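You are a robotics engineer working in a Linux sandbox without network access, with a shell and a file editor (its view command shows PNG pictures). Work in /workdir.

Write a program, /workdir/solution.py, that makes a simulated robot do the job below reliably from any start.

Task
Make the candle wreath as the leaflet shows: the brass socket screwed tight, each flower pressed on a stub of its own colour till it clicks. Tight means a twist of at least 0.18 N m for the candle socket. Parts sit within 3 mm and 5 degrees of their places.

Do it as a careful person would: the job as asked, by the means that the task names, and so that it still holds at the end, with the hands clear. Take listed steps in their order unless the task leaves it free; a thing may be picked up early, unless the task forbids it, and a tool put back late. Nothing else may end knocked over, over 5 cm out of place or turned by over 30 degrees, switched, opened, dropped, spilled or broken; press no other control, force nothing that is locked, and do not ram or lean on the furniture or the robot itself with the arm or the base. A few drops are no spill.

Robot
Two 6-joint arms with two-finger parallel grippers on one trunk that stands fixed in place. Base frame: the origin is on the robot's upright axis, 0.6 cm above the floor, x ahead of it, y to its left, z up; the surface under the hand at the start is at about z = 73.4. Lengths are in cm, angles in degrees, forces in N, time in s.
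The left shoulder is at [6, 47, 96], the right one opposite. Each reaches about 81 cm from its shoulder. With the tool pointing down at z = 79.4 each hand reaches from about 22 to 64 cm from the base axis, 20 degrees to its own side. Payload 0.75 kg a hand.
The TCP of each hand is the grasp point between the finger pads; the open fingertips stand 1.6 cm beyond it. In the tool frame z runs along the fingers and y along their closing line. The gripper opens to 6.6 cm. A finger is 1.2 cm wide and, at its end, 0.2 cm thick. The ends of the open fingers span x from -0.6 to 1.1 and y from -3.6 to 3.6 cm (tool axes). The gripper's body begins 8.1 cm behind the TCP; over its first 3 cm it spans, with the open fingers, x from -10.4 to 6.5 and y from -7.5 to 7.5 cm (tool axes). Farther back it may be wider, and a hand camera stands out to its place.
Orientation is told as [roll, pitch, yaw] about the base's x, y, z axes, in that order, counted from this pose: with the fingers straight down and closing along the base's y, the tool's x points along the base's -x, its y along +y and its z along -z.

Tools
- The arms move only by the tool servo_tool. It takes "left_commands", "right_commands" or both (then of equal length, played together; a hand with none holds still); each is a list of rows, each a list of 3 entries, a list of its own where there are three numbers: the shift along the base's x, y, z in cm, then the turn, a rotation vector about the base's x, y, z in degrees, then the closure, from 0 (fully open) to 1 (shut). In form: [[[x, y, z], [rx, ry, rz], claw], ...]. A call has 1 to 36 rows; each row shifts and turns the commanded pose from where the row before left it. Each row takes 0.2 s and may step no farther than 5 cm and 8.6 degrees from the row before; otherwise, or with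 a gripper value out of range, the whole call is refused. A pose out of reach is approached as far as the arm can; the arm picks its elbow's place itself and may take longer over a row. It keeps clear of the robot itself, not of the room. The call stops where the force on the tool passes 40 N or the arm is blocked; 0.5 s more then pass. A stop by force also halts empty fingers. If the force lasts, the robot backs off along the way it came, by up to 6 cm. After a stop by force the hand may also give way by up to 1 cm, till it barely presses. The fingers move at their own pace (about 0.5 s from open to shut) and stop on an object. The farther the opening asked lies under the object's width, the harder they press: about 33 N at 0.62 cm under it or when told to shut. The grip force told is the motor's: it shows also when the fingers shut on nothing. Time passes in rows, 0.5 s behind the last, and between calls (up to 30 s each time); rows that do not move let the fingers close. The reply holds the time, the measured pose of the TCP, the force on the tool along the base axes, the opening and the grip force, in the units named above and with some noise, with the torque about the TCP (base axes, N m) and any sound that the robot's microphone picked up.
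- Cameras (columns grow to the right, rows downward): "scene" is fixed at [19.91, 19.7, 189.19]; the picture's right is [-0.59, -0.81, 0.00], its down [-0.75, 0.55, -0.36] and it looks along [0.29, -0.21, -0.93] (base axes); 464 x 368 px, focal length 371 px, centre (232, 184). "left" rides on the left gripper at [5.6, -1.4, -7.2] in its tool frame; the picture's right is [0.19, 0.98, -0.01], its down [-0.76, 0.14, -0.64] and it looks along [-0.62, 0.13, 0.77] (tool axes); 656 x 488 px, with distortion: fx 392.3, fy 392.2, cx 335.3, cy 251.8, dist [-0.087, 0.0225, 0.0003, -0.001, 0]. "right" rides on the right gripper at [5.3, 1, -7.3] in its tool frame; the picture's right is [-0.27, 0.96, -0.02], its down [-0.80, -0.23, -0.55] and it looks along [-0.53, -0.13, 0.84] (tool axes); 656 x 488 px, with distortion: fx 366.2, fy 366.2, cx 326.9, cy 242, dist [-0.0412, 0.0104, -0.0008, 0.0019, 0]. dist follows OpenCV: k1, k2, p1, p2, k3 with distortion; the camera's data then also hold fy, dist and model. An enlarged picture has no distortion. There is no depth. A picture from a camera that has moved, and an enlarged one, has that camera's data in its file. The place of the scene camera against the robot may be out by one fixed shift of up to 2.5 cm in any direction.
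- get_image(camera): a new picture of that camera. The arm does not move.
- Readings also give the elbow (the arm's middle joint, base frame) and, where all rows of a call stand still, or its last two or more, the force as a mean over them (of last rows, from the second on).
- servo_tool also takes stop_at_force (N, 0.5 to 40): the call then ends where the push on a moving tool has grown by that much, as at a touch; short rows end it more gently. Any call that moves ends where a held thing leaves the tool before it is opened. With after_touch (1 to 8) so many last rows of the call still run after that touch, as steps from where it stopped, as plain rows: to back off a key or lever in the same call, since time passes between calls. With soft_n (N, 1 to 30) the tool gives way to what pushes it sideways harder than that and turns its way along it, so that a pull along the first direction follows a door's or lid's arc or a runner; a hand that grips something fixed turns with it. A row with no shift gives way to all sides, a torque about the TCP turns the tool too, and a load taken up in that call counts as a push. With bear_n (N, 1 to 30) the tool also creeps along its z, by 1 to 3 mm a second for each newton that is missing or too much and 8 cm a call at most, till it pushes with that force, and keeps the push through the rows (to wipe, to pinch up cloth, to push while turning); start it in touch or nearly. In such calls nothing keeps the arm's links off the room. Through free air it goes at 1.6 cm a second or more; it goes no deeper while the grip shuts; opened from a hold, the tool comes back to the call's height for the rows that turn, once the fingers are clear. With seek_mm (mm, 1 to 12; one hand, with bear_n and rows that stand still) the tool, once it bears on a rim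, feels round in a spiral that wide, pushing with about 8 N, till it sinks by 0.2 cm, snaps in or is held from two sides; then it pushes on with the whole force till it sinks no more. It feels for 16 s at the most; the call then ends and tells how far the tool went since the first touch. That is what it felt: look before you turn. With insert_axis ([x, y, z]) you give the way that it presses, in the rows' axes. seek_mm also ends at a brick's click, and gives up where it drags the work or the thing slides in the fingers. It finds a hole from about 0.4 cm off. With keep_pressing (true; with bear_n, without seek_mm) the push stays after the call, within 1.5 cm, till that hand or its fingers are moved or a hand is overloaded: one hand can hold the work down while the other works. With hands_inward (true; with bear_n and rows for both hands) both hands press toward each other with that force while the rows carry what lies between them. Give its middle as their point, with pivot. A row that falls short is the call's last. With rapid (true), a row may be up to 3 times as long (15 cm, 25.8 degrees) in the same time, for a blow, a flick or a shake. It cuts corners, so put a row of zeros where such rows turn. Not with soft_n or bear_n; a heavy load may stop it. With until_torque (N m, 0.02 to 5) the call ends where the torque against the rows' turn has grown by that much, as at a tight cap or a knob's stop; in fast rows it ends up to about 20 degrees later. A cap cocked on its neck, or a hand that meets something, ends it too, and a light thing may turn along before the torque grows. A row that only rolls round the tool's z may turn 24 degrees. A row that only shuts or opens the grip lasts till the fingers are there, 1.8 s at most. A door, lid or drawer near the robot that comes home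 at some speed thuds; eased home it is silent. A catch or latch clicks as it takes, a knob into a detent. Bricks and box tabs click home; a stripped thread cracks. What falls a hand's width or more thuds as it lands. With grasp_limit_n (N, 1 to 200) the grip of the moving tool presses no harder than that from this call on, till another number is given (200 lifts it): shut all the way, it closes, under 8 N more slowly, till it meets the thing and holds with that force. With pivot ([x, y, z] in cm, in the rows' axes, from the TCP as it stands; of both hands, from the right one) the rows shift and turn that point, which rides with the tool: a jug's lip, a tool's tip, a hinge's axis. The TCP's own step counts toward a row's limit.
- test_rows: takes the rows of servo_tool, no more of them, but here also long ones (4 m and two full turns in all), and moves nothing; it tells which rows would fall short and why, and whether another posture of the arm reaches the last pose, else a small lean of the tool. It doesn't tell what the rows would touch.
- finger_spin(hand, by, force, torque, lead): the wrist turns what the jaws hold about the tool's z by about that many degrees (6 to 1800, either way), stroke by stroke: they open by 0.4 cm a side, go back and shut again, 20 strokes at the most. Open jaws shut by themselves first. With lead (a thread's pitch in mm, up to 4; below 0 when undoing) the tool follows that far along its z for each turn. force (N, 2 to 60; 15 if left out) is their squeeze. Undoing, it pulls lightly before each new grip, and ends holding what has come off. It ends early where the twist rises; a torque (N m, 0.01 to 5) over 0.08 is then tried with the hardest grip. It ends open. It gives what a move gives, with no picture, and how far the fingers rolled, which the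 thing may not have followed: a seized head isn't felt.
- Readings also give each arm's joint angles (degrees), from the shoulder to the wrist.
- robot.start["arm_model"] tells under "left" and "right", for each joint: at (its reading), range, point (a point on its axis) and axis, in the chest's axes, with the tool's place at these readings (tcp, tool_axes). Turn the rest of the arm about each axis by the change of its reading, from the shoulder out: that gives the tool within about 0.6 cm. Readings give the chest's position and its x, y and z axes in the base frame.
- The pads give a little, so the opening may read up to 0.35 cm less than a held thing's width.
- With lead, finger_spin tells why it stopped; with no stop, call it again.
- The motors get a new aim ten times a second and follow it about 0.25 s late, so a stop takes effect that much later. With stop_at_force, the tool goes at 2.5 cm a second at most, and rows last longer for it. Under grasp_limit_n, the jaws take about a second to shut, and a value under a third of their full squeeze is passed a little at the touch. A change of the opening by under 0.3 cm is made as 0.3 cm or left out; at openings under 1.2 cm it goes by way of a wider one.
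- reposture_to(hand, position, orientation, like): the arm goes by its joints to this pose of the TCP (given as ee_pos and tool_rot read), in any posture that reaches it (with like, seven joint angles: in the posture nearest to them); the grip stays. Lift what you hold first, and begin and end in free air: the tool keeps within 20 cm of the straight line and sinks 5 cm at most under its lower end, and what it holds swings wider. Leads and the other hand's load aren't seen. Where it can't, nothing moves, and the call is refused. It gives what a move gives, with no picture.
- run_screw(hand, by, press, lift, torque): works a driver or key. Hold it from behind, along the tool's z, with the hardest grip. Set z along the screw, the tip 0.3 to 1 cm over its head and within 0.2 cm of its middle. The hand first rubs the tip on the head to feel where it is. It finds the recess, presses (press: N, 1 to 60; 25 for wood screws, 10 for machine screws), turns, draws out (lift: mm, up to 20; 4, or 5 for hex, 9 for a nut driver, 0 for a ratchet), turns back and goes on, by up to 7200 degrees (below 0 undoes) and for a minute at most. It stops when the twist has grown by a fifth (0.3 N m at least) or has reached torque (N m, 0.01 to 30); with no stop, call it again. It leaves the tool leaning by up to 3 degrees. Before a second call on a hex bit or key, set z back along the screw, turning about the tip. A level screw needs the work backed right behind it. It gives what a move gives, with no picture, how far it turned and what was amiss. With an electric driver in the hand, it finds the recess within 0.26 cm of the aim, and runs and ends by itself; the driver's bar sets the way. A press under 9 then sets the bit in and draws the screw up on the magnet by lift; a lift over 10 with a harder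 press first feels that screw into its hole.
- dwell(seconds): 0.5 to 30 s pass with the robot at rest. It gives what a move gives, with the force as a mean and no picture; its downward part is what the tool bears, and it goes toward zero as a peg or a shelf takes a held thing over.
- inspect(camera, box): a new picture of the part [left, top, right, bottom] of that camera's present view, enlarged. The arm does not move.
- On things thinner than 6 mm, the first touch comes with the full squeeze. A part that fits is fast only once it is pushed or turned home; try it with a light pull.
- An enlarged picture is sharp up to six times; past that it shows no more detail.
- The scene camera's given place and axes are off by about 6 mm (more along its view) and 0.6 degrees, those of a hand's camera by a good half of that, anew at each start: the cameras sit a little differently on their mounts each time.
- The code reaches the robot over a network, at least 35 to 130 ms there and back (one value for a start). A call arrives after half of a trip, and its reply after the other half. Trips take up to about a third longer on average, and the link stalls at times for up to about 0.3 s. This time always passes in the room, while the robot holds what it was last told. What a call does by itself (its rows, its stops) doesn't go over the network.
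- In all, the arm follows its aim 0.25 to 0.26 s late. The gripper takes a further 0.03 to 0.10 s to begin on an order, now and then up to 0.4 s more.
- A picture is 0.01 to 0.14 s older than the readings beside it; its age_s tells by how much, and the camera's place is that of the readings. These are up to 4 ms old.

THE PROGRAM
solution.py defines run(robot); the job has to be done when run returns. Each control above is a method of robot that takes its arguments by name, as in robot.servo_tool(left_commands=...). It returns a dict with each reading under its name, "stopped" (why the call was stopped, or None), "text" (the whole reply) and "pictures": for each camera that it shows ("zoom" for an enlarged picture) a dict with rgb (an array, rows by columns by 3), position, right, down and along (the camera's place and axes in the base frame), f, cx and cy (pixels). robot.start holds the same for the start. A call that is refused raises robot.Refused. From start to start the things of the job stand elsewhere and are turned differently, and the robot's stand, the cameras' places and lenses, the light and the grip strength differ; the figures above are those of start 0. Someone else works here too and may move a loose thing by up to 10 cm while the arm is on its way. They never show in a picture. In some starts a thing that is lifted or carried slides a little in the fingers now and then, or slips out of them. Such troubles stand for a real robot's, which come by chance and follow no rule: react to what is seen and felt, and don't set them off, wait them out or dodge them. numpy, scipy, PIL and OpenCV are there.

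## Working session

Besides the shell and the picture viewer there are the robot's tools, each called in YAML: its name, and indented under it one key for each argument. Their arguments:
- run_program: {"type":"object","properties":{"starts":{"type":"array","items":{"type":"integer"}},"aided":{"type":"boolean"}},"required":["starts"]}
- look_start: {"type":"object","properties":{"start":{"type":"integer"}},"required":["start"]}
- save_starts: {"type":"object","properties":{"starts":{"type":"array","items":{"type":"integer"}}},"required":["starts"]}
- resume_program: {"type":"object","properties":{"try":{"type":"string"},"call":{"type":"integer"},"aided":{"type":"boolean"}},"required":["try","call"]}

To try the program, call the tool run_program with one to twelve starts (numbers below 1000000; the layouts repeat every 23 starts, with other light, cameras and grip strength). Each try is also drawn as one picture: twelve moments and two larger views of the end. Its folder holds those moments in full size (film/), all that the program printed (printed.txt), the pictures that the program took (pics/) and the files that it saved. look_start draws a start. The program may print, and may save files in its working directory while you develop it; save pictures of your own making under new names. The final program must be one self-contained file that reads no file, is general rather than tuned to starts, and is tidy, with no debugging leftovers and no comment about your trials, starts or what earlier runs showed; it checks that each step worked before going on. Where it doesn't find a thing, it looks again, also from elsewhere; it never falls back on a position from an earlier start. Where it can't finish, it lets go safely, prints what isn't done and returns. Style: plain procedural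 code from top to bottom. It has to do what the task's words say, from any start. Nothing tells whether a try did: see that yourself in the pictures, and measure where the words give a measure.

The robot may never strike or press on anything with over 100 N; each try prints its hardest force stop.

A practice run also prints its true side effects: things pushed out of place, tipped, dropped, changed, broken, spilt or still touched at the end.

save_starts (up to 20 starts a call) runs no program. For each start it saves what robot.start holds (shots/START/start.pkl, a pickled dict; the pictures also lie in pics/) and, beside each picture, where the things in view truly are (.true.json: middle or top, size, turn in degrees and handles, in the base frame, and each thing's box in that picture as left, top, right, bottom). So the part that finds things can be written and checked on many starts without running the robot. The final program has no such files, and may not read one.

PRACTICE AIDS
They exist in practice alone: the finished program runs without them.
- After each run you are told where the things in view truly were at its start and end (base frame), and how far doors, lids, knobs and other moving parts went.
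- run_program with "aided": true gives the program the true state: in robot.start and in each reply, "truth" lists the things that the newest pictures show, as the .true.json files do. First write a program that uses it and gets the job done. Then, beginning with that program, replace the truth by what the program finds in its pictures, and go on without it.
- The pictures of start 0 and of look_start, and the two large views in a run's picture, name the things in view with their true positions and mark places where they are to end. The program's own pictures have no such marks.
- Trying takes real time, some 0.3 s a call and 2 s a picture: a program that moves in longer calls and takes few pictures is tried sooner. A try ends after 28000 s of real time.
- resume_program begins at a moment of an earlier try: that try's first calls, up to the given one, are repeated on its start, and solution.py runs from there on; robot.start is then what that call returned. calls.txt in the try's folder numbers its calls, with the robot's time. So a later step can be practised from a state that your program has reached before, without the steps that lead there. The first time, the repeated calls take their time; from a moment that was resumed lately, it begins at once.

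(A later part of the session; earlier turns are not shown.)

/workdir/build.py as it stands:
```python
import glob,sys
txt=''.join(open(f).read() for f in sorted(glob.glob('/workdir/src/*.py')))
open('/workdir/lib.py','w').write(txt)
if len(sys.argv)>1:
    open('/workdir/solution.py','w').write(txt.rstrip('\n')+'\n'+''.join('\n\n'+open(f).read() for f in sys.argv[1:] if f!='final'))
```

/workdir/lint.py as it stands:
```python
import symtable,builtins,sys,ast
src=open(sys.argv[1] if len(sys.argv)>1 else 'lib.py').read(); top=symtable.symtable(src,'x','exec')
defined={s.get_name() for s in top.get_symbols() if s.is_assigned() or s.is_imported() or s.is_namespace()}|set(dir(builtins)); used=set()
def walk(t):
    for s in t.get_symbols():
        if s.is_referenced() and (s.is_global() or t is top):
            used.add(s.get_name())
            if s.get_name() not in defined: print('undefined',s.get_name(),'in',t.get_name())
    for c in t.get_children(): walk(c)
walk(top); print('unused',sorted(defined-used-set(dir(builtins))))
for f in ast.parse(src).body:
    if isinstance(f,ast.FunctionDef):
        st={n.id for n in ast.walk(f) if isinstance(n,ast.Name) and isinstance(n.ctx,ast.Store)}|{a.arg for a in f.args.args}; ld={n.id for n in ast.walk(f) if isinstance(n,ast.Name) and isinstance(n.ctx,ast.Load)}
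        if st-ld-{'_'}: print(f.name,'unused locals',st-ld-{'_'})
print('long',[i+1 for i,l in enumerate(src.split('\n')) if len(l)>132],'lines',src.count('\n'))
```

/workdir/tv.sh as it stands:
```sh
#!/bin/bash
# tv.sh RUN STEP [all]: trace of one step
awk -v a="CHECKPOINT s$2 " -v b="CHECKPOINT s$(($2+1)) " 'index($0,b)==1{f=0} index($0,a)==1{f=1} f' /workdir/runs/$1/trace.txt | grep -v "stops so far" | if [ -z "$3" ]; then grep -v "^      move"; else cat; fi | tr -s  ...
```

```bash
cd /workdir && cat src/90_main.py; wc -l src/*
```

```text
# ---------------------------------------------------------------- the job

ATTEMPTS = 8


def swept_by_base(job, thing, start, end):
    """How near the base's rim comes to a thing while it slides from one point to another."""
    points = (moved(thing["pose"], thing["solid"]["skin"][::3]) - start)[:, :2]
    way = (end - start)[:2]
    along = np.clip(points @ way / max(way @ way, 1e-9), 0, 1)
    return length(points - along[:, None] * way).min() - BASE_RADIUS * job["size"]


def choose_berth(job, inset):
    """A place for the base that a hand reaches from straight above, at least inset from the board's front edge."""
    home, board = job["base"]["pose"], job["board"]["pose"]

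    def cost(end):
        far = min(length((end - place(arm["mount"]))[:2]) for arm in job["arms"])
        overhang = STUB_CIRCLE * job["size"] - BOARD_HALF[0] * job["size"] - moved(inverse(board), end)[0]
        in_the_way = sum(swept_by_base(job, part, place(home), end) < 1 for part in loose_parts(job))
        excess = np.maximum([far - 55, far - 57.5, end[0] - 48, overhang - 5], 0) @ [1, 12, 1.5, 3]
        return excess + 4 * in_the_way + 5 * (overhang > 0) + length(end - place(home)) / 20

    ends = place(home) + grid(np.arange(0, (inset - BOARD_HALF[0]) * job["size"], -0.4), np.arange(-14, 14, 0.4)) @ board[:3, :3].T
    ends = [end for end in ends if swept_by_base(job, job["board"], place(home), end) > 0.6]
    return shift(min(ends, key=cost) - place(home)) @ home


def slide_base(job, berth):
    """Take the base by its slot, leaning away from the wreath, and slide it over the board once its way is clear."""
    base = job["base"]
    slack = 2.0 if base.get("berth") is berth else 1.0
    for _ in range(12):
        put_base(job, base["pose"])
        off = untwist(inverse(berth) @ base["pose"]) / slack
        if (length(off[:2]) < 0.9 and abs(off[5]) < 8) or any(part["kind"] == "bow" for part in fitted_parts(job)):
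            base["berth"] = berth
            return
        in_the_way = [part for part in loose_parts(job) if swept_by_base(job, part, place(base["pose"]), place(berth)) < 0.8]
        solid, things = assembly(job, job["kit"])
        upright = 20 * np.maximum(0.3 - base["grips"][:, 0, 2], 0) * (len(things) > 3)
        carries = cheapest_chain(job, dict(base, solid=solid), [], [(berth, 0, 0)], upright, things)[1]
        if in_the_way:
            set_aside(job, in_the_way[0])
        elif not carries:
            make_room(job, base, [(berth, 0, 0)], 0.0, 0)
        elif grasp(job, base, carries[0]):
            arm, slack = carries[0]["arm"], min(slack + 0.4, 2.0)
            for _ in range(3):
                move(job, arm, tool_for(arm, berth), 0.4)
            put_base(job, standing([*base["pose"][:2, 3], berth[2, 3]], heading(base["pose"][:3, 0])))
            open_hand(job, arm, carries[0]["loose"])
            withdraw(job, arm)
            watch(job, moved(base["pose"], -X * STUB_CIRCLE), 9)
    raise Trouble("the base does not slide to its place")


def leaflet_steps(job):
    """The steps in the leaflet's order. Each stub's colour is read from the scene picture."""
    size, home = job["size"], job["base"]["pose"]
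    job["berth"], steady = choose_berth(job, 2), choose_berth(job, STUB_CIRCLE)
    way = place(steady) - place(home)
    last = shift(unit(way) * min(length(way), 2.2)) @ home
    stubs = [toward(angle) * STUB_CIRCLE for angle in sorted(STUB_ANGLES, key=lambda angle: abs(wrapped(angle)))]
    shafts = moved(home, (np.array(stubs)[:, None] + np.outer(np.arange(1, 3.3, 0.2), Z)) * size)
    pinkness = (likeness(job["mosaic"], shafts, "pink") - likeness(job["mosaic"], shafts, "yellow")).mean(1)
    rows = [("ring", np.eye(4), STUD_TOP, 3.2, job["berth"]),
            ("socket", shift(Z * RING_FLOOR), STUD_TOP - RING_FLOOR, 3.0, job["berth"])]
    rows += [("arc", standing(toward(angle) * STUB_CIRCLE + Z * 0.06, angle), STUB_SHOULDER, 4.8, berth)
             for angle, berth in ((45, job["berth"]), (-45, job["berth"]), (135, steady), (-135, steady))]
    for kind, pink in (("pink flower", True), ("yellow flower", False)):
        rows += [(kind, shift(stub + Z * STUB_SHOULDER), STUB_TOP - STUB_SHOULDER, 3.0, steady)
                 for stub, hue in zip(stubs, pinkness) if (hue > np.median(pinkness)) == pink]
    rows += [("bow", standing(-X * SLOT_OUT + Z * (SLOT_TOP - 1.09), 90), 1.09, 3.0, last),
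             ("candle", shift(Z * (RING_FLOOR + SOCKET_FLOOR)), 1.82, 3.6, last),
             ("chimney", shift(Z * RING_FLOOR), 1.09, 11.5, last)]
    return [{"kind": kind, "seat": shift(place(seat) * (size - 1)) @ seat, "entry": entry * size, "lift": lift, "berth": berth}
            for kind, seat, entry, lift, berth in rows]


def do_step(job, step):
    """Carry out a step. After any trouble, let go, look the whole table over and try again."""
    job["failed"] = []
    for attempt in range(ATTEMPTS):
        try:
            if attempt:
                look_over(job)
            if "part" not in step or not second_look(job, step):
                slide_base(job, step["berth"])
                fit_part(job, step)
            return
        except (Trouble, ValueError, job["robot"].Refused) as trouble:
            print("Trying again:", trouble)
            job["failed"] += job["trying"]
    raise Trouble("the %s could not be fitted" % step["kind"])


def prepare(job):
    """Calibrate, find everything and list the steps."""
    for _ in range(3):
        try:
            survey(job, begin(job))
            return leaflet_steps(job)
        except Trouble as trouble:
            print("Looking again:", trouble)
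    raise Trouble("the kit could not be made out")


def finish(job):
    for _ in range(3):
        try:
            return clear_hands(job)
        except (Trouble, job["robot"].Refused) as trouble:
            print("The hands are not clear yet:", trouble)


def run(robot):
    job, steps = new_job(robot), [{"kind": "whole wreath"}]
    try:
        steps = prepare(job)
        while steps:
            do_step(job, steps[0])
            steps.pop(0)
        print("The wreath is done.")
    except (Trouble, robot.Refused) as trouble:
        print("Stopped: %s. Not done: %s." % (trouble, ", ".join(step["kind"] for step in steps)))
    finish(job)
   102 src/10_geometry.py
    89 src/20_solids.py
   107 src/25_models.py
   173 src/30_vision.py
   228 src/40_arms.py
   155 src/45_room.py
   152 src/50_calibration.py
   179 src/60_grips.py
   208 src/62_finding.py
    83 src/65_watching.py
   332 src/70_handling.py
   228 src/80_fitting.py
   128 src/90_main.py
  2164 total
```

```bash
cd /workdir && for d in runs/0[2-4]*_start*; do if [ -f $d/trace.txt ]; then n=$(grep -c "draw_nearer" $d/trace.txt); s=${d##*start}; if [ $n -gt 0 ]; then echo "$d L$((s%23)) $(grep draw_nearer $d/trace.txt | awk '{print $3}' | sort | uniq -c | tr -s ' \n' ' ')"; fi; fi; done | tail -50
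```

```text
runs/025_start6 L6  1 arc 
runs/025_start7 L7  1 arc 
runs/026_start0 L0  1 arc 
runs/026_start11 L11  3 arc 
runs/026_start2 L2  3 arc 
runs/026_start24 L1  2 arc 
runs/026_start3 L3  1 arc 
runs/027_start23 L0  2 arc 
runs/027_start25 L2  2 arc 
runs/027_start26 L3  1 arc 
runs/027_start27 L4  1 arc 
runs/027_start29 L6  1 arc 
runs/027_start33 L10  2 arc 
runs/027_start34 L11  3 arc 
runs/037_start30 L7  1 arc 
runs/037_start46 L0  1 arc 
runs/037_start47 L1  2 arc 4 bow 
runs/037_start48 L2  1 arc 
runs/037_start49 L3  1 arc 
runs/037_start56 L10  1 arc 
runs/037_start57 L11  2 arc 
runs/038_start69 L0  2 arc 1 pink 
runs/038_start70 L1  2 arc 
runs/038_start71 L2  3 arc 3 bow 
runs/038_start73 L4  1 arc 
runs/038_start75 L6  1 arc 1 pink 
runs/038_start77 L8  1 arc 1 ring 5 yellow 
runs/038_start78 L9  1 pink 
runs/039_start77 L8  8 arc 
runs/040_start15 L15  1 arc 
runs/040_start17 L17  1 arc 6 bow 
runs/040_start18 L18  1 arc 
runs/040_start19 L19  1 arc 
runs/040_start20 L20  1 arc 
runs/040_start21 L21  10 arc 
runs/041_start35 L12  60 arc 9 ring 
runs/041_start37 L14  7 arc 12 ring 
runs/041_start42 L19  1 arc 12 ring 
runs/041_start44 L21  12 ring 
runs/041_start45 L22  13 ring 
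runs/044_start151 L13  10 yellow 
runs/046_start111 L19  1 arc 
runs/046_start112 L20  5 arc 
runs/046_start115 L0  2 arc 
runs/046_start116 L1  2 arc 
runs/046_start117 L2  1 arc 
runs/046_start118 L3  1 arc 6 bow 
runs/046_start119 L4  1 arc 
runs/046_start121 L6  1 arc 
runs/046_start122 L7  2 arc 
```

```bash
cd /workdir && ./tv.sh 046_start118 14 all | cut -c1-170 | sed -n 18,50p; sed -n 807,830p runs/046_start118/calls.txt | tr '\n' ';'; cat pic.py
```

```text
 #807 draw_nearer bow
 fit[185] bow [-.04 -.01 .12 -.04 -.24 -.14] [.72] at [3.68 20.91 -.83] tilt 89.8
 move z79.64 [-.17 .12 -.37] [-.1 .4 -.3] [-7.6 3.3 1.7]
 move z78.94 [-.14 -.27 -.06] [-.1 .4 -.4] [-7.5 3.8 2.]
 #829 survey bow
 #829 draw_nearer bow
 fit[186] bow [-.05 -.04 .14 -.24 -.52 -.14] [.77] at [3.02 21.19 -.82] tilt 89.4
 move z79.65 [.02 .26 -.2] [.2 .4 .3] [-6.4 2.4 2.]
 move z78.95 [-.16 -.24 -.12] [.2 .4 -.3] [-2.8 1.2 2.3]
 #851 survey bow
 #851 draw_nearer bow
 fit[187] bow [-.05 -.02 .15 -.09 -.6 -.08] [.78] at [2.55 21.12 -.82] tilt 89.4
 move z79.66 [-.03 .05 -.07] [-.2 .1 .3] [-6.5 3.1 2.]
 move z78.96 [.04 .1 -.04] [.4 .3 -.1] [-6.5 1.4 2.3]
 #873 survey bow
 #873 draw_nearer bow
 fit[188] bow [-.07 -0. .15 -.13 -.41 -.07] [.77] at [1.38 19.76 -.81] tilt 89.6
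 move z79.66 [-.28 -.28 -.31] [.1 .6 -.1] [-6.7 3.8 2.4]
 move z78.96 [.13 .07 .05] [-0. -0. -.2] [-3. .4 2.]
 #895 survey bow
 #895 draw_nearer bow
 fit[189] bow [-.05 0. .15 -.02 -.29 .01] [.77] at [1.2 20.15 -.8] tilt 89.7
 move z79.66 [.12 -.12 -.14] [-0. .2 -.1] [-7.4 3.2 .6]
 move z78.96 [.08 -.11 .11] [-.2 -.2 -.1] [-.2 -.5 3.2]
 #917 survey bow
 #917 draw_nearer bow
 fit[190] bow [-0. -.01 .15 -.11 -.24 -.09] [.77] at [-4.15 20.67 -.8] tilt 89.7
 move z79.67 [-.08 -.07 -.18] [.2 .4 0.] [-5.6 2.3 3.4]
 move z78.97 [-.16 -.03 -.13] [.3 .6 0.] [-3.8 1.5 2.1]
 #939 survey bow
 #939 grasp bow left wide 6.6
 fit[191] bow [.07 -.05 .15 .21 .19 -.61] [.73] at [-8.26 23.36 -.77] tilt 90.3
 move z80.72 [-.06 .04 .03] [.1 .2 .1] [-11.9 5.8 .9]
807 1184.9 s inspect;808 1202.5 s servo_tool;809 1202.6 s inspect;810 1206.1 s servo_tool;811 1207.1 s servo_tool;812 1211.2 s servo_tool;813 1214.0 s servo_tool;814 1218.2 s servo_tool;815 1218.3 s inspect;816 1218.5 s inspect;817 1218.6 s inspect;818 1218.8 s inspect;819 1218.9 s inspect;820 1219.0 s inspect;821 1219.1 s inspect;822 1219.3 s inspect;823 1219.4 s inspect;824 1219.7 s inspect;825 1219.8 s inspect;826 1220.0 s inspect;827 1220.1 s inspect;828 1220.2 s inspect;829 1220.4 s inspect;830 1245.6 s servo_tool;# pic.py RUN cols call... : pictures by call number
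import sys,glob,os
from tools import *
run=sys.argv[1]
calls=[int(l.split()[0]) for l in open(f'runs/{run}/calls.txt') if 'inspect' in l]
fs=sorted(glob.glob(f'runs/{run}/pics/*zoom.png'),key=lambda f:int(os.path.basename(f).split('_')[0]))
if len(calls)!=len(fs): print('calls',len(calls),'files',len(fs))
m=dict(zip(calls[::-1],fs[::-1])); want=[c for c in eval('np.r_[%s]'%','.join(sys.argv[3:])) if c in m]; ims=[]
for c in want:
    im=np.array(Image.open(m[c]).convert('RGB')); im=np.ascontiguousarray(im[::-1,::-1]) if im.shape[1]>600 else im; cv2.putText(im,str(c),(20,40),0,1.2,(255,255,255),2); ims.append(im)
cols=int(sys.argv[2]); sheet(ims,cols=cols,w=min(656,1560//cols),label=False)
```

```bash
cd /workdir && python3 pic.py 046_start118 3 809 831 853 875 897 919 && echo ok
```

```text
ok
```

View /workdir/tmp/a.png

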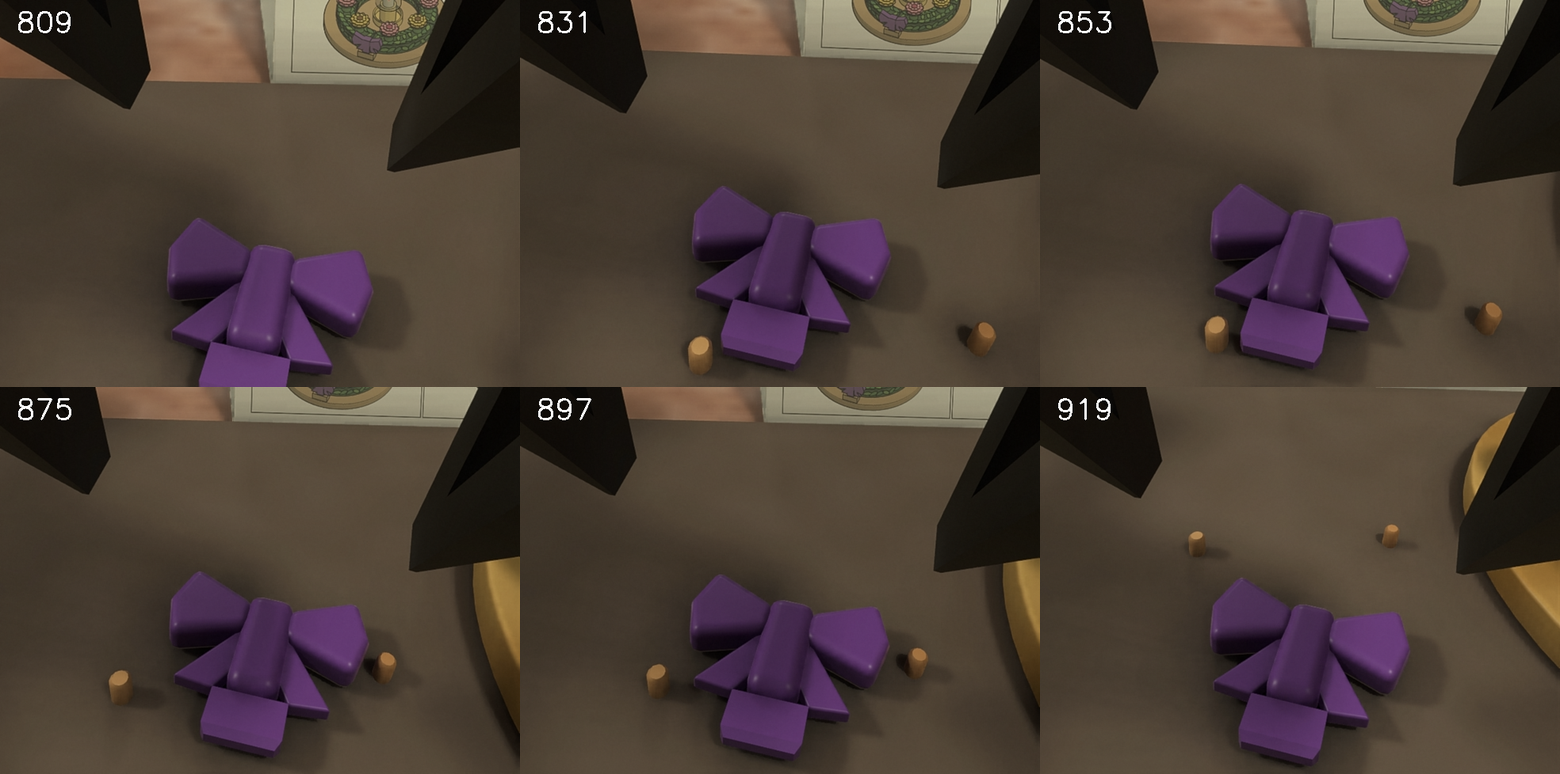

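```bash
cd /workdir && cat runs/046_start117/printed.txt; grep -n "does not reach" runs/046_start117/trace.txt; n=$(grep -n "does not reach" runs/046_start117/trace.txt | head -1 | cut -d: -f1); sed -n "$((n-14)),$((n+6))p" runs/046_start117/trace.txt | cut -c1-220
```

```text
Trying again: the left arm does not reach its goal
ri78 so152 ar50 ar38 ar41 ar104 pi34 pi32 pi33 pi47 ye31 ye33 ye35 ye46 bo118 ca69 ch38
2771s cpu 201 mem 359
921:Trying again: the left arm does not reach its goal
    fit[193] bow [ 0.   -0.   -0.    0.02 -0.   -0.03] [0.7] at [-3.61 38.85  2.14] tilt 91.8 w [5.76]
  #843 bring_over left
    q [-76.  67.  38.  63.  68. -95.] lean 60 w 5.65 None
  #845 take_post right bow
    q [ 21.  44.  74.  47.  91. -45.] lean 53 w 5.12 None
    base #848 [0.57 0.72 0.57 0.72] [0.02 0.02 0.14] [array([ 0.03, -0.02,  0.  ]), array([-0.05,  0.12, -0.11])]
    fit[193] bow [  0.03  -0.08   0.05   1.48  -1.83 -10.45] [0.59 0.65] at [-11.32  -0.82   3.5 ] tilt 11.7 w [5.65]
    fit[195] bow [-0.   -0.    0.   -0.    0.   -0.05] [0.59 0.65] at [-11.32  -0.83   3.5 ] tilt 11.7 w [5.65]
  #848 enter left bow
      move  z83.39 [ 0.21 -0.28  1.88] [-1.7 -0.3  0.2] [-2.3 12.5  1.7]
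      move  z82.89 [ 0.2  -0.22  1.81] [-1.9 -0.4  0.1] [ 1.3 -6.6  0.6]
      #851 left hand out of reach, approached as far as the arm can: row 1 (row 1: joint 2 at its end (1 is at the shoulder); short by 0.9 cm and 1.0 degrees)
      move  z82.59 [ 0.13 -0.1   1.62] [-1.4 -0.2 -0.2] [ 0.9 -4.2  0.9]
      move  z82.39 [-0.03 -0.36  2.32] [-1.9 -0.4 -0.2] [-2.5 11.9  2.6]
Trying again: the left arm does not reach its goal
  #853 unload left
  #853 put_down left
  #853 bring_over left
    q [-68.  54.  56.   1.  70.   4.] lean 1 w 5.64 None
    fit[195] bow [ 0.1  -0.   -0.17  0.26  1.69 -0.07] [0.68] at [-25.06   7.66  -0.81] tilt 68.9 w [5.64]
    fit[196] bow [ 0.    0.   -0.   -0.11 -0.08 -0.04] [0.68] at [-25.05   7.66  -0.82] tilt 68.8 w [5.64]
```

```bash
cd /workdir && cat src/40_arms.py
```

```text
# ---------------------------------------------------------------- the arms
# Joint angles run from the waist to the wrist. "q" are the true ones; the motors read q - zero.

SIDES = {"left": -1, "right": 1}
SHOULDERS = {"left": shift([6, 47, 96]), "right": shift([6, -47, 96])}
UPPER_ARM, FOREARM, HAND_LENGTH = np.array([6.0, 0.0, 30.0]), 30.0, 19.98
FINGERS_DOWN = np.diag([-1.0, 1, -1, 1])
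JOINTS_LOW, JOINTS_HIGH = np.array([-120, -50, 24, -140, 16, -165]), np.array([120, 68.5, 150, 140, 120, 165])
SAG, DEAD_BAND = np.array([0, 1.1, 0.45, 0, 0.1, 0]), np.array([0.14, 0.8, 0.2, 0.1, 0.03, 0.05])
STIFFNESS = np.array([120, 255, 227, 65, 120, 30])
OPENING, FINGERTIP = 6.6, np.array([0.33, 0.0, 1.47])
FINGER_SECTIONS = [(-8.1, -2.4, 2.4, 0.6, 2.9), (-5.0, -2.9, 2.5, 0.55, 2.9), (-3.0, -1.76, 1.71, 0.43, 2.12),
                   (1.47, -0.17, 0.83, 0.0, 0.15)]
FINGER_RINGS = np.array([np.c_[rectangle(*section[1:]), [section[0]] * 4] for section in FINGER_SECTIONS])
FINGERS = {side: [hull(rings.reshape(-1, 3) * [1, side, 1]) for rings in (FINGER_RINGS[:3], FINGER_RINGS[2:])]
           for side in (-1, 1)}
LINK_HULLS = [[hull(block(-3, 9, -5.5, 5.5, 0, 33))],
              [hull(block(-3, 3, -5.5, 5.5, -3, 9)), hull(block(-2.8, 2.8, -3.8, 3.8, 9, 33))],
              [hull(block(-2.5, 2.5, -7.8, 7.8, -11.5, -7.8)), hull(block(-3.6, 3.6, -4.5, 4.5, -23, -10.4)),
               hull(block(-10.8, -3, -2.6, 2.6, -15, -9.3))]]
CAMERA_HULL = hull(block(-1.3, 1.3, -1.3, 1.3, -2.4, -0.05))


class Trouble(Exception):
    """A step that did not work."""


def links(q):
    """The poses of upper arm, forearm and tool against the shoulder."""
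    upper = turn(Z * q[0]) @ turn(Y * q[1])
    fore = upper @ shift(UPPER_ARM) @ turn(Y * q[2]) @ turn(Z * q[3])
    return upper, fore, fore @ shift(Z * FOREARM) @ turn(Y * q[4]) @ turn(Z * q[5]) @ shift(Z * HAND_LENGTH)


def joints_for(tools):
    """The joint angles for tool poses given against the shoulder; too far a pose gets a straight arm."""
    x, y, z = np.moveaxis(tools[..., :3, 3] - HAND_LENGTH * tools[..., :3, 2], -1, 0)
    far, upper, crank = np.sqrt(x * x + y * y + z * z), length(UPPER_ARM), np.arctan2(UPPER_ARM[0], UPPER_ARM[2])
    waist = np.arctan2(y, x)
    shoulder = np.arccos(z / far) - np.arccos(np.clip((far ** 2 + upper ** 2 - FOREARM ** 2) / (2 * far * upper), -1, 1))
    elbow = np.arccos(np.clip((far ** 2 - upper ** 2 - FOREARM ** 2) / (2 * upper * FOREARM), -1, 1))
    slope = shoulder + elbow
    along = np.stack([np.cos(waist) * np.sin(slope), np.sin(waist) * np.sin(slope), np.cos(slope)], axis=-1)
    across = np.stack([-np.sin(waist), np.cos(waist), 0 * waist], axis=-1)
    m = np.stack([np.cross(across, along), across, along], axis=-2) @ tools[..., :3, :3]
    wrist = [np.arctan2(m[..., 1, 2], m[..., 0, 2]), np.arccos(np.clip(m[..., 2, 2], -1, 1)),
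             np.arctan2(m[..., 2, 1], -m[..., 2, 0])]
    return np.degrees(np.stack([waist, shoulder - crank, elbow + crank] + wrist, axis=-1))


def tool_at(arm, q):
    return arm["mount"] @ links(q)[2]


def reach(arm, tools):
    return joints_for(inverse(arm["mount"]) @ tools)


def in_range(q, slack=0):
    return np.all((q >= JOINTS_LOW - slack) & (q <= JOINTS_HIGH + slack), axis=-1)


def parked(arm):
    return np.array([85.0 * SIDES[arm["hand"]], -25, 115, 0, 90, 0])


def other(job, arm):
    return next(each for each in job["arms"] if each is not arm)


def nearest_arm(job, point):
    return min(job["arms"], key=lambda arm: length(place(arm["mount"]) - point))


def fingertips(width):
    """The ends of the fingers as a solid in the tool frame."""
    rings = np.r_[FINGER_RINGS[2:], [np.tile(FINGER_RINGS[-1].mean(0), (4, 1))]] + Y * width / 2
    return joined([loft((rings * [1, side, 1])[:, ::side], "other", 0.1) for side in (-1, 1)])


def arm_hulls(arm, q, width):
    """The convex pieces of an arm, each with its pose; the fingers come first."""
    frames = [arm["mount"] @ frame for frame in links(q)]
    fingers = [(piece, frames[2] @ shift(Y * side * width / 2)) for side in (-1, 1) for piece in FINGERS[side]]
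    body = [(piece, frame) for pieces, frame in zip(LINK_HULLS, frames) for piece in pieces]
    return fingers + body + [(CAMERA_HULL, frames[2] @ arm["eye"])]


def new_arm(robot, hand):
    model = robot.start["arm_model"][hand]
    tool = shift(robot.start[hand + "_ee_pos"])
    tool[:3, :3] = Rotation.from_matrix(np.transpose(model["tool_axes"])).as_matrix()
    lens = as_view(robot.start["pictures"][hand])
    eye = inverse(tool) @ lens["pose"]
    return {"hand": hand, "mount": SHOULDERS[hand], "zero": np.zeros(6), "lens": lens, "eye": eye, "told_eye": eye,
            "aim": joints_for(inverse(SHOULDERS[hand]) @ tool) - SAG, "way": np.zeros(6),
            "claw": 0.0, "load": None, "grip": None, "booked": []}


def listen(job, reply):
    job["heard"] += " ".join(line for line in reply["text"].splitlines() if line.startswith("heard"))


def take_readings(job, reply):
    job["reply"] = reply
    listen(job, reply)
    for arm in job["arms"]:
        hand = arm["hand"]
        tool = shift(reply[hand + "_ee_pos"])
        tool[:3, :3] = Rotation.from_euler("xyz", reply[hand + "_tool_rot"], degrees=True).as_matrix()
        arm["read"] = joints_for(inverse(SHOULDERS[hand]) @ tool @ FINGERS_DOWN)
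        arm["q"] = arm["read"] + arm["zero"]
        arm["tool"] = tool_at(arm, arm["q"])
        arm["width"] = reply[hand + "_gripper_width"]
        arm["force"] = np.array(reply.get(hand + "_mean force", reply[hand + "_contact_force"]))
        arm["twist"] = reply[hand + "_moment"][2]
        if arm["load"]:
            arm["load"]["pose"] = arm["tool"] @ arm["grip"]


def rows_between(arm, start, end, pace):
    """Rows that take the aim along a straight line in joint space, by up to pace degrees each."""
    count = int(np.abs(end - start)[:5].max() / pace) + 1
    while True:
        tools = [links(q)[2] for q in np.linspace(start, end, count + 1)]
        steps = [(place(b) - place(a), turn_vector(b @ inverse(a))) for a, b in zip(tools, tools[1:])]
        if all(length(step) < 4.9 and length(spin) < 8.5 for step, spin in steps):
            return [[step.tolist(), spin.tolist(), arm["claw"]] for step, spin in steps]
        count += 1


def steer(job, arm, aims, pace, rest=0, **options):
    """Send the motors through these aims. Tells whether the whole way was played."""
    rows = []
    for aim in aims:
        aim = np.minimum(np.maximum(aim, JOINTS_LOW - 6), JOINTS_HIGH + [6, 1.3, 6, 6, 5, 6])
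        rows += rows_between(arm, arm["aim"], aim, pace)
        arm["aim"] = aim
    rows += [[[0, 0, 0], [0, 0, 0], arm["claw"]]] * rest
    for first in range(0, len(rows), 36):
        reply = job["robot"].servo_tool(**{arm["hand"] + "_commands": rows[first:first + 36]}, **options)
        take_readings(job, reply)
        stopped = reply["stopped"] or "out of reach" in reply["text"]
        if stopped:
            arm["aim"] = arm["read"] - SAG
        if arm["load"] and arm["width"] < 0.35:
            lost, arm["load"] = arm["load"], None
            raise Trouble("the %s has slipped out of the fingers" % lost["kind"])
        if stopped:
            return False
    return True


def glide(job, arm, path, pace=7.0, rest=0, learn=0.7, **options):
    """Move through true joint angles. The aim leads by sag and friction; a miss in free air corrects it."""
    aims, last = [], arm["q"]
    for q in path:
        way = np.where(np.abs(q - last) > 0.06, np.sign(q - last), arm["way"])
        if way[1] != arm["way"][1]:
            aims.append(last - arm["zero"] - SAG + way * DEAD_BAND)
        aims.append(q - arm["zero"] - SAG + way * DEAD_BAND)
        arm["way"], last = way, q
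    done = steer(job, arm, aims, pace, rest, **options)
    if done:
        miss = untwist(inverse(arm["tool"]) @ tool_at(arm, last))
        arm["aim"] = arm["aim"] - learn * (last - arm["q"]) / max(1, length(miss[:3]) / 1.5, length(miss[3:]) / 2.5)
    return done


def set_jaws(arm, width):
    """The jaws go to this width with the next move."""
    arm["claw"] = float(np.clip(1 - width / OPENING, 0, 1))


def line(start, end, step):
    """Poses along a straight line."""
    way, spin = place(end) - place(start), turn_vector(end @ inverse(start))
    shares = np.linspace(0, 1, int(max(length(way), length(spin) / 4) / step) + 2)[1:]
    return np.array([shift(way * share) @ turn(spin * share, place(start)) @ start for share in shares])


def move(job, arm, goal, step=1.0, learn=0.7):
    """Take the tool along a straight line."""
    path = reach(arm, line(arm["tool"], goal, step))
    if not in_range(path[-1], 5):
        raise Trouble("the %s arm does not reach its goal" % arm["hand"])
    return glide(job, arm, path, rest=1, learn=learn)


def raised(arm, q, height=5.0):
    """The posture with the tool about this much higher, by the shoulder alone."""
    return q - np.eye(6)[1] * np.degrees(height / length((place(tool_at(arm, q)) - place(arm["mount"]))[:2]))


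def bent(q, elbow):
    """The posture with the wrist drawn toward the shoulder till the elbow has at least this angle."""
    return q + max(elbow - q[2], 0) * np.array([0, -0.5, 1, 0, -0.5, 0])


def overstretched(job, arm):
    """Whether the elbow or the wrist has come straight or has flipped over."""
    angles = job["reply"][arm["hand"] + "_joint angles"]
    return angles[3] < 16 or angles[5] < 3


def reposture(job, arm, q):
    """Go to these readings by the joints, which also works from an overstretched posture."""
    hand, tool = arm["hand"], SHOULDERS[arm["hand"]] @ links(q)[2]
    orientation = Rotation.from_matrix((tool @ FINGERS_DOWN)[:3, :3]).as_euler("xyz", degrees=True)
    like = np.insert(q * np.where([1, 0, 0, 1, 0, 1], SIDES[hand], 1), 2, 0)
    take_readings(job, job["robot"].reposture_to(hand=hand, position=place(tool).tolist(),
                                                 orientation=orientation.tolist(), like=like.tolist()))
    arm["aim"] = q


def work_jaws(job, arm, width, force=200):
    set_jaws(arm, width)
    steer(job, arm, [], 1, rest=2, grasp_limit_n=force)


def push(job, arm, goal, point, force, **options):
    """Keep the tool at the goal and press down at a point, by setting each soft joint's aim beyond it."""
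    q = reach(arm, goal)
    local = moved(inverse(goal), point)
    drops = np.array([point[2] - moved(tool_at(arm, q + step), local)[2] for step in np.eye(6) * 0.1]) / 0.1
    return glide(job, arm, [q + force * drops * np.degrees(1) ** 2 / 100 / STIFFNESS], 0.6, 2, 0, **options)
```

```bash
cd /workdir && python3 build.py final && python3 lint.py; wc -l solution.py; grep -n "open(\|pickle\|import " solution.py; head -30 solution.py; cp solution.py tmp/final_047.py; df -h /workdir | tail -1
```

```text
unused ['run']
long [] lines 2164
2164 solution.py
5:import cv2
6:import numpy as np
7:from scipy import ndimage
8:from scipy.optimize import least_squares
9:from scipy.spatial import ConvexHull, cKDTree
10:from scipy.spatial.transform import Rotation
"""Assemble the candle wreath with two arms.

Lengths are in cm and angles in degrees; poses are 4x4 matrices in the base frame.
"""
import cv2
import numpy as np
from scipy import ndimage
from scipy.optimize import least_squares
from scipy.spatial import ConvexHull, cKDTree
from scipy.spatial.transform import Rotation

# ---------------------------------------------------------------- geometry

X, Y, Z = np.eye(3)


def unit(v):
    v = np.asarray(v, float)
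    return v / np.maximum(np.linalg.norm(v, axis=-1, keepdims=True), 1e-12)


def length(v):
    return np.linalg.norm(v, axis=-1)


def heading(v):
    return np.degrees(np.arctan2(v[1], v[0]))


def toward(angle):
/dev/vda        252G   35G   47G  43% /
```

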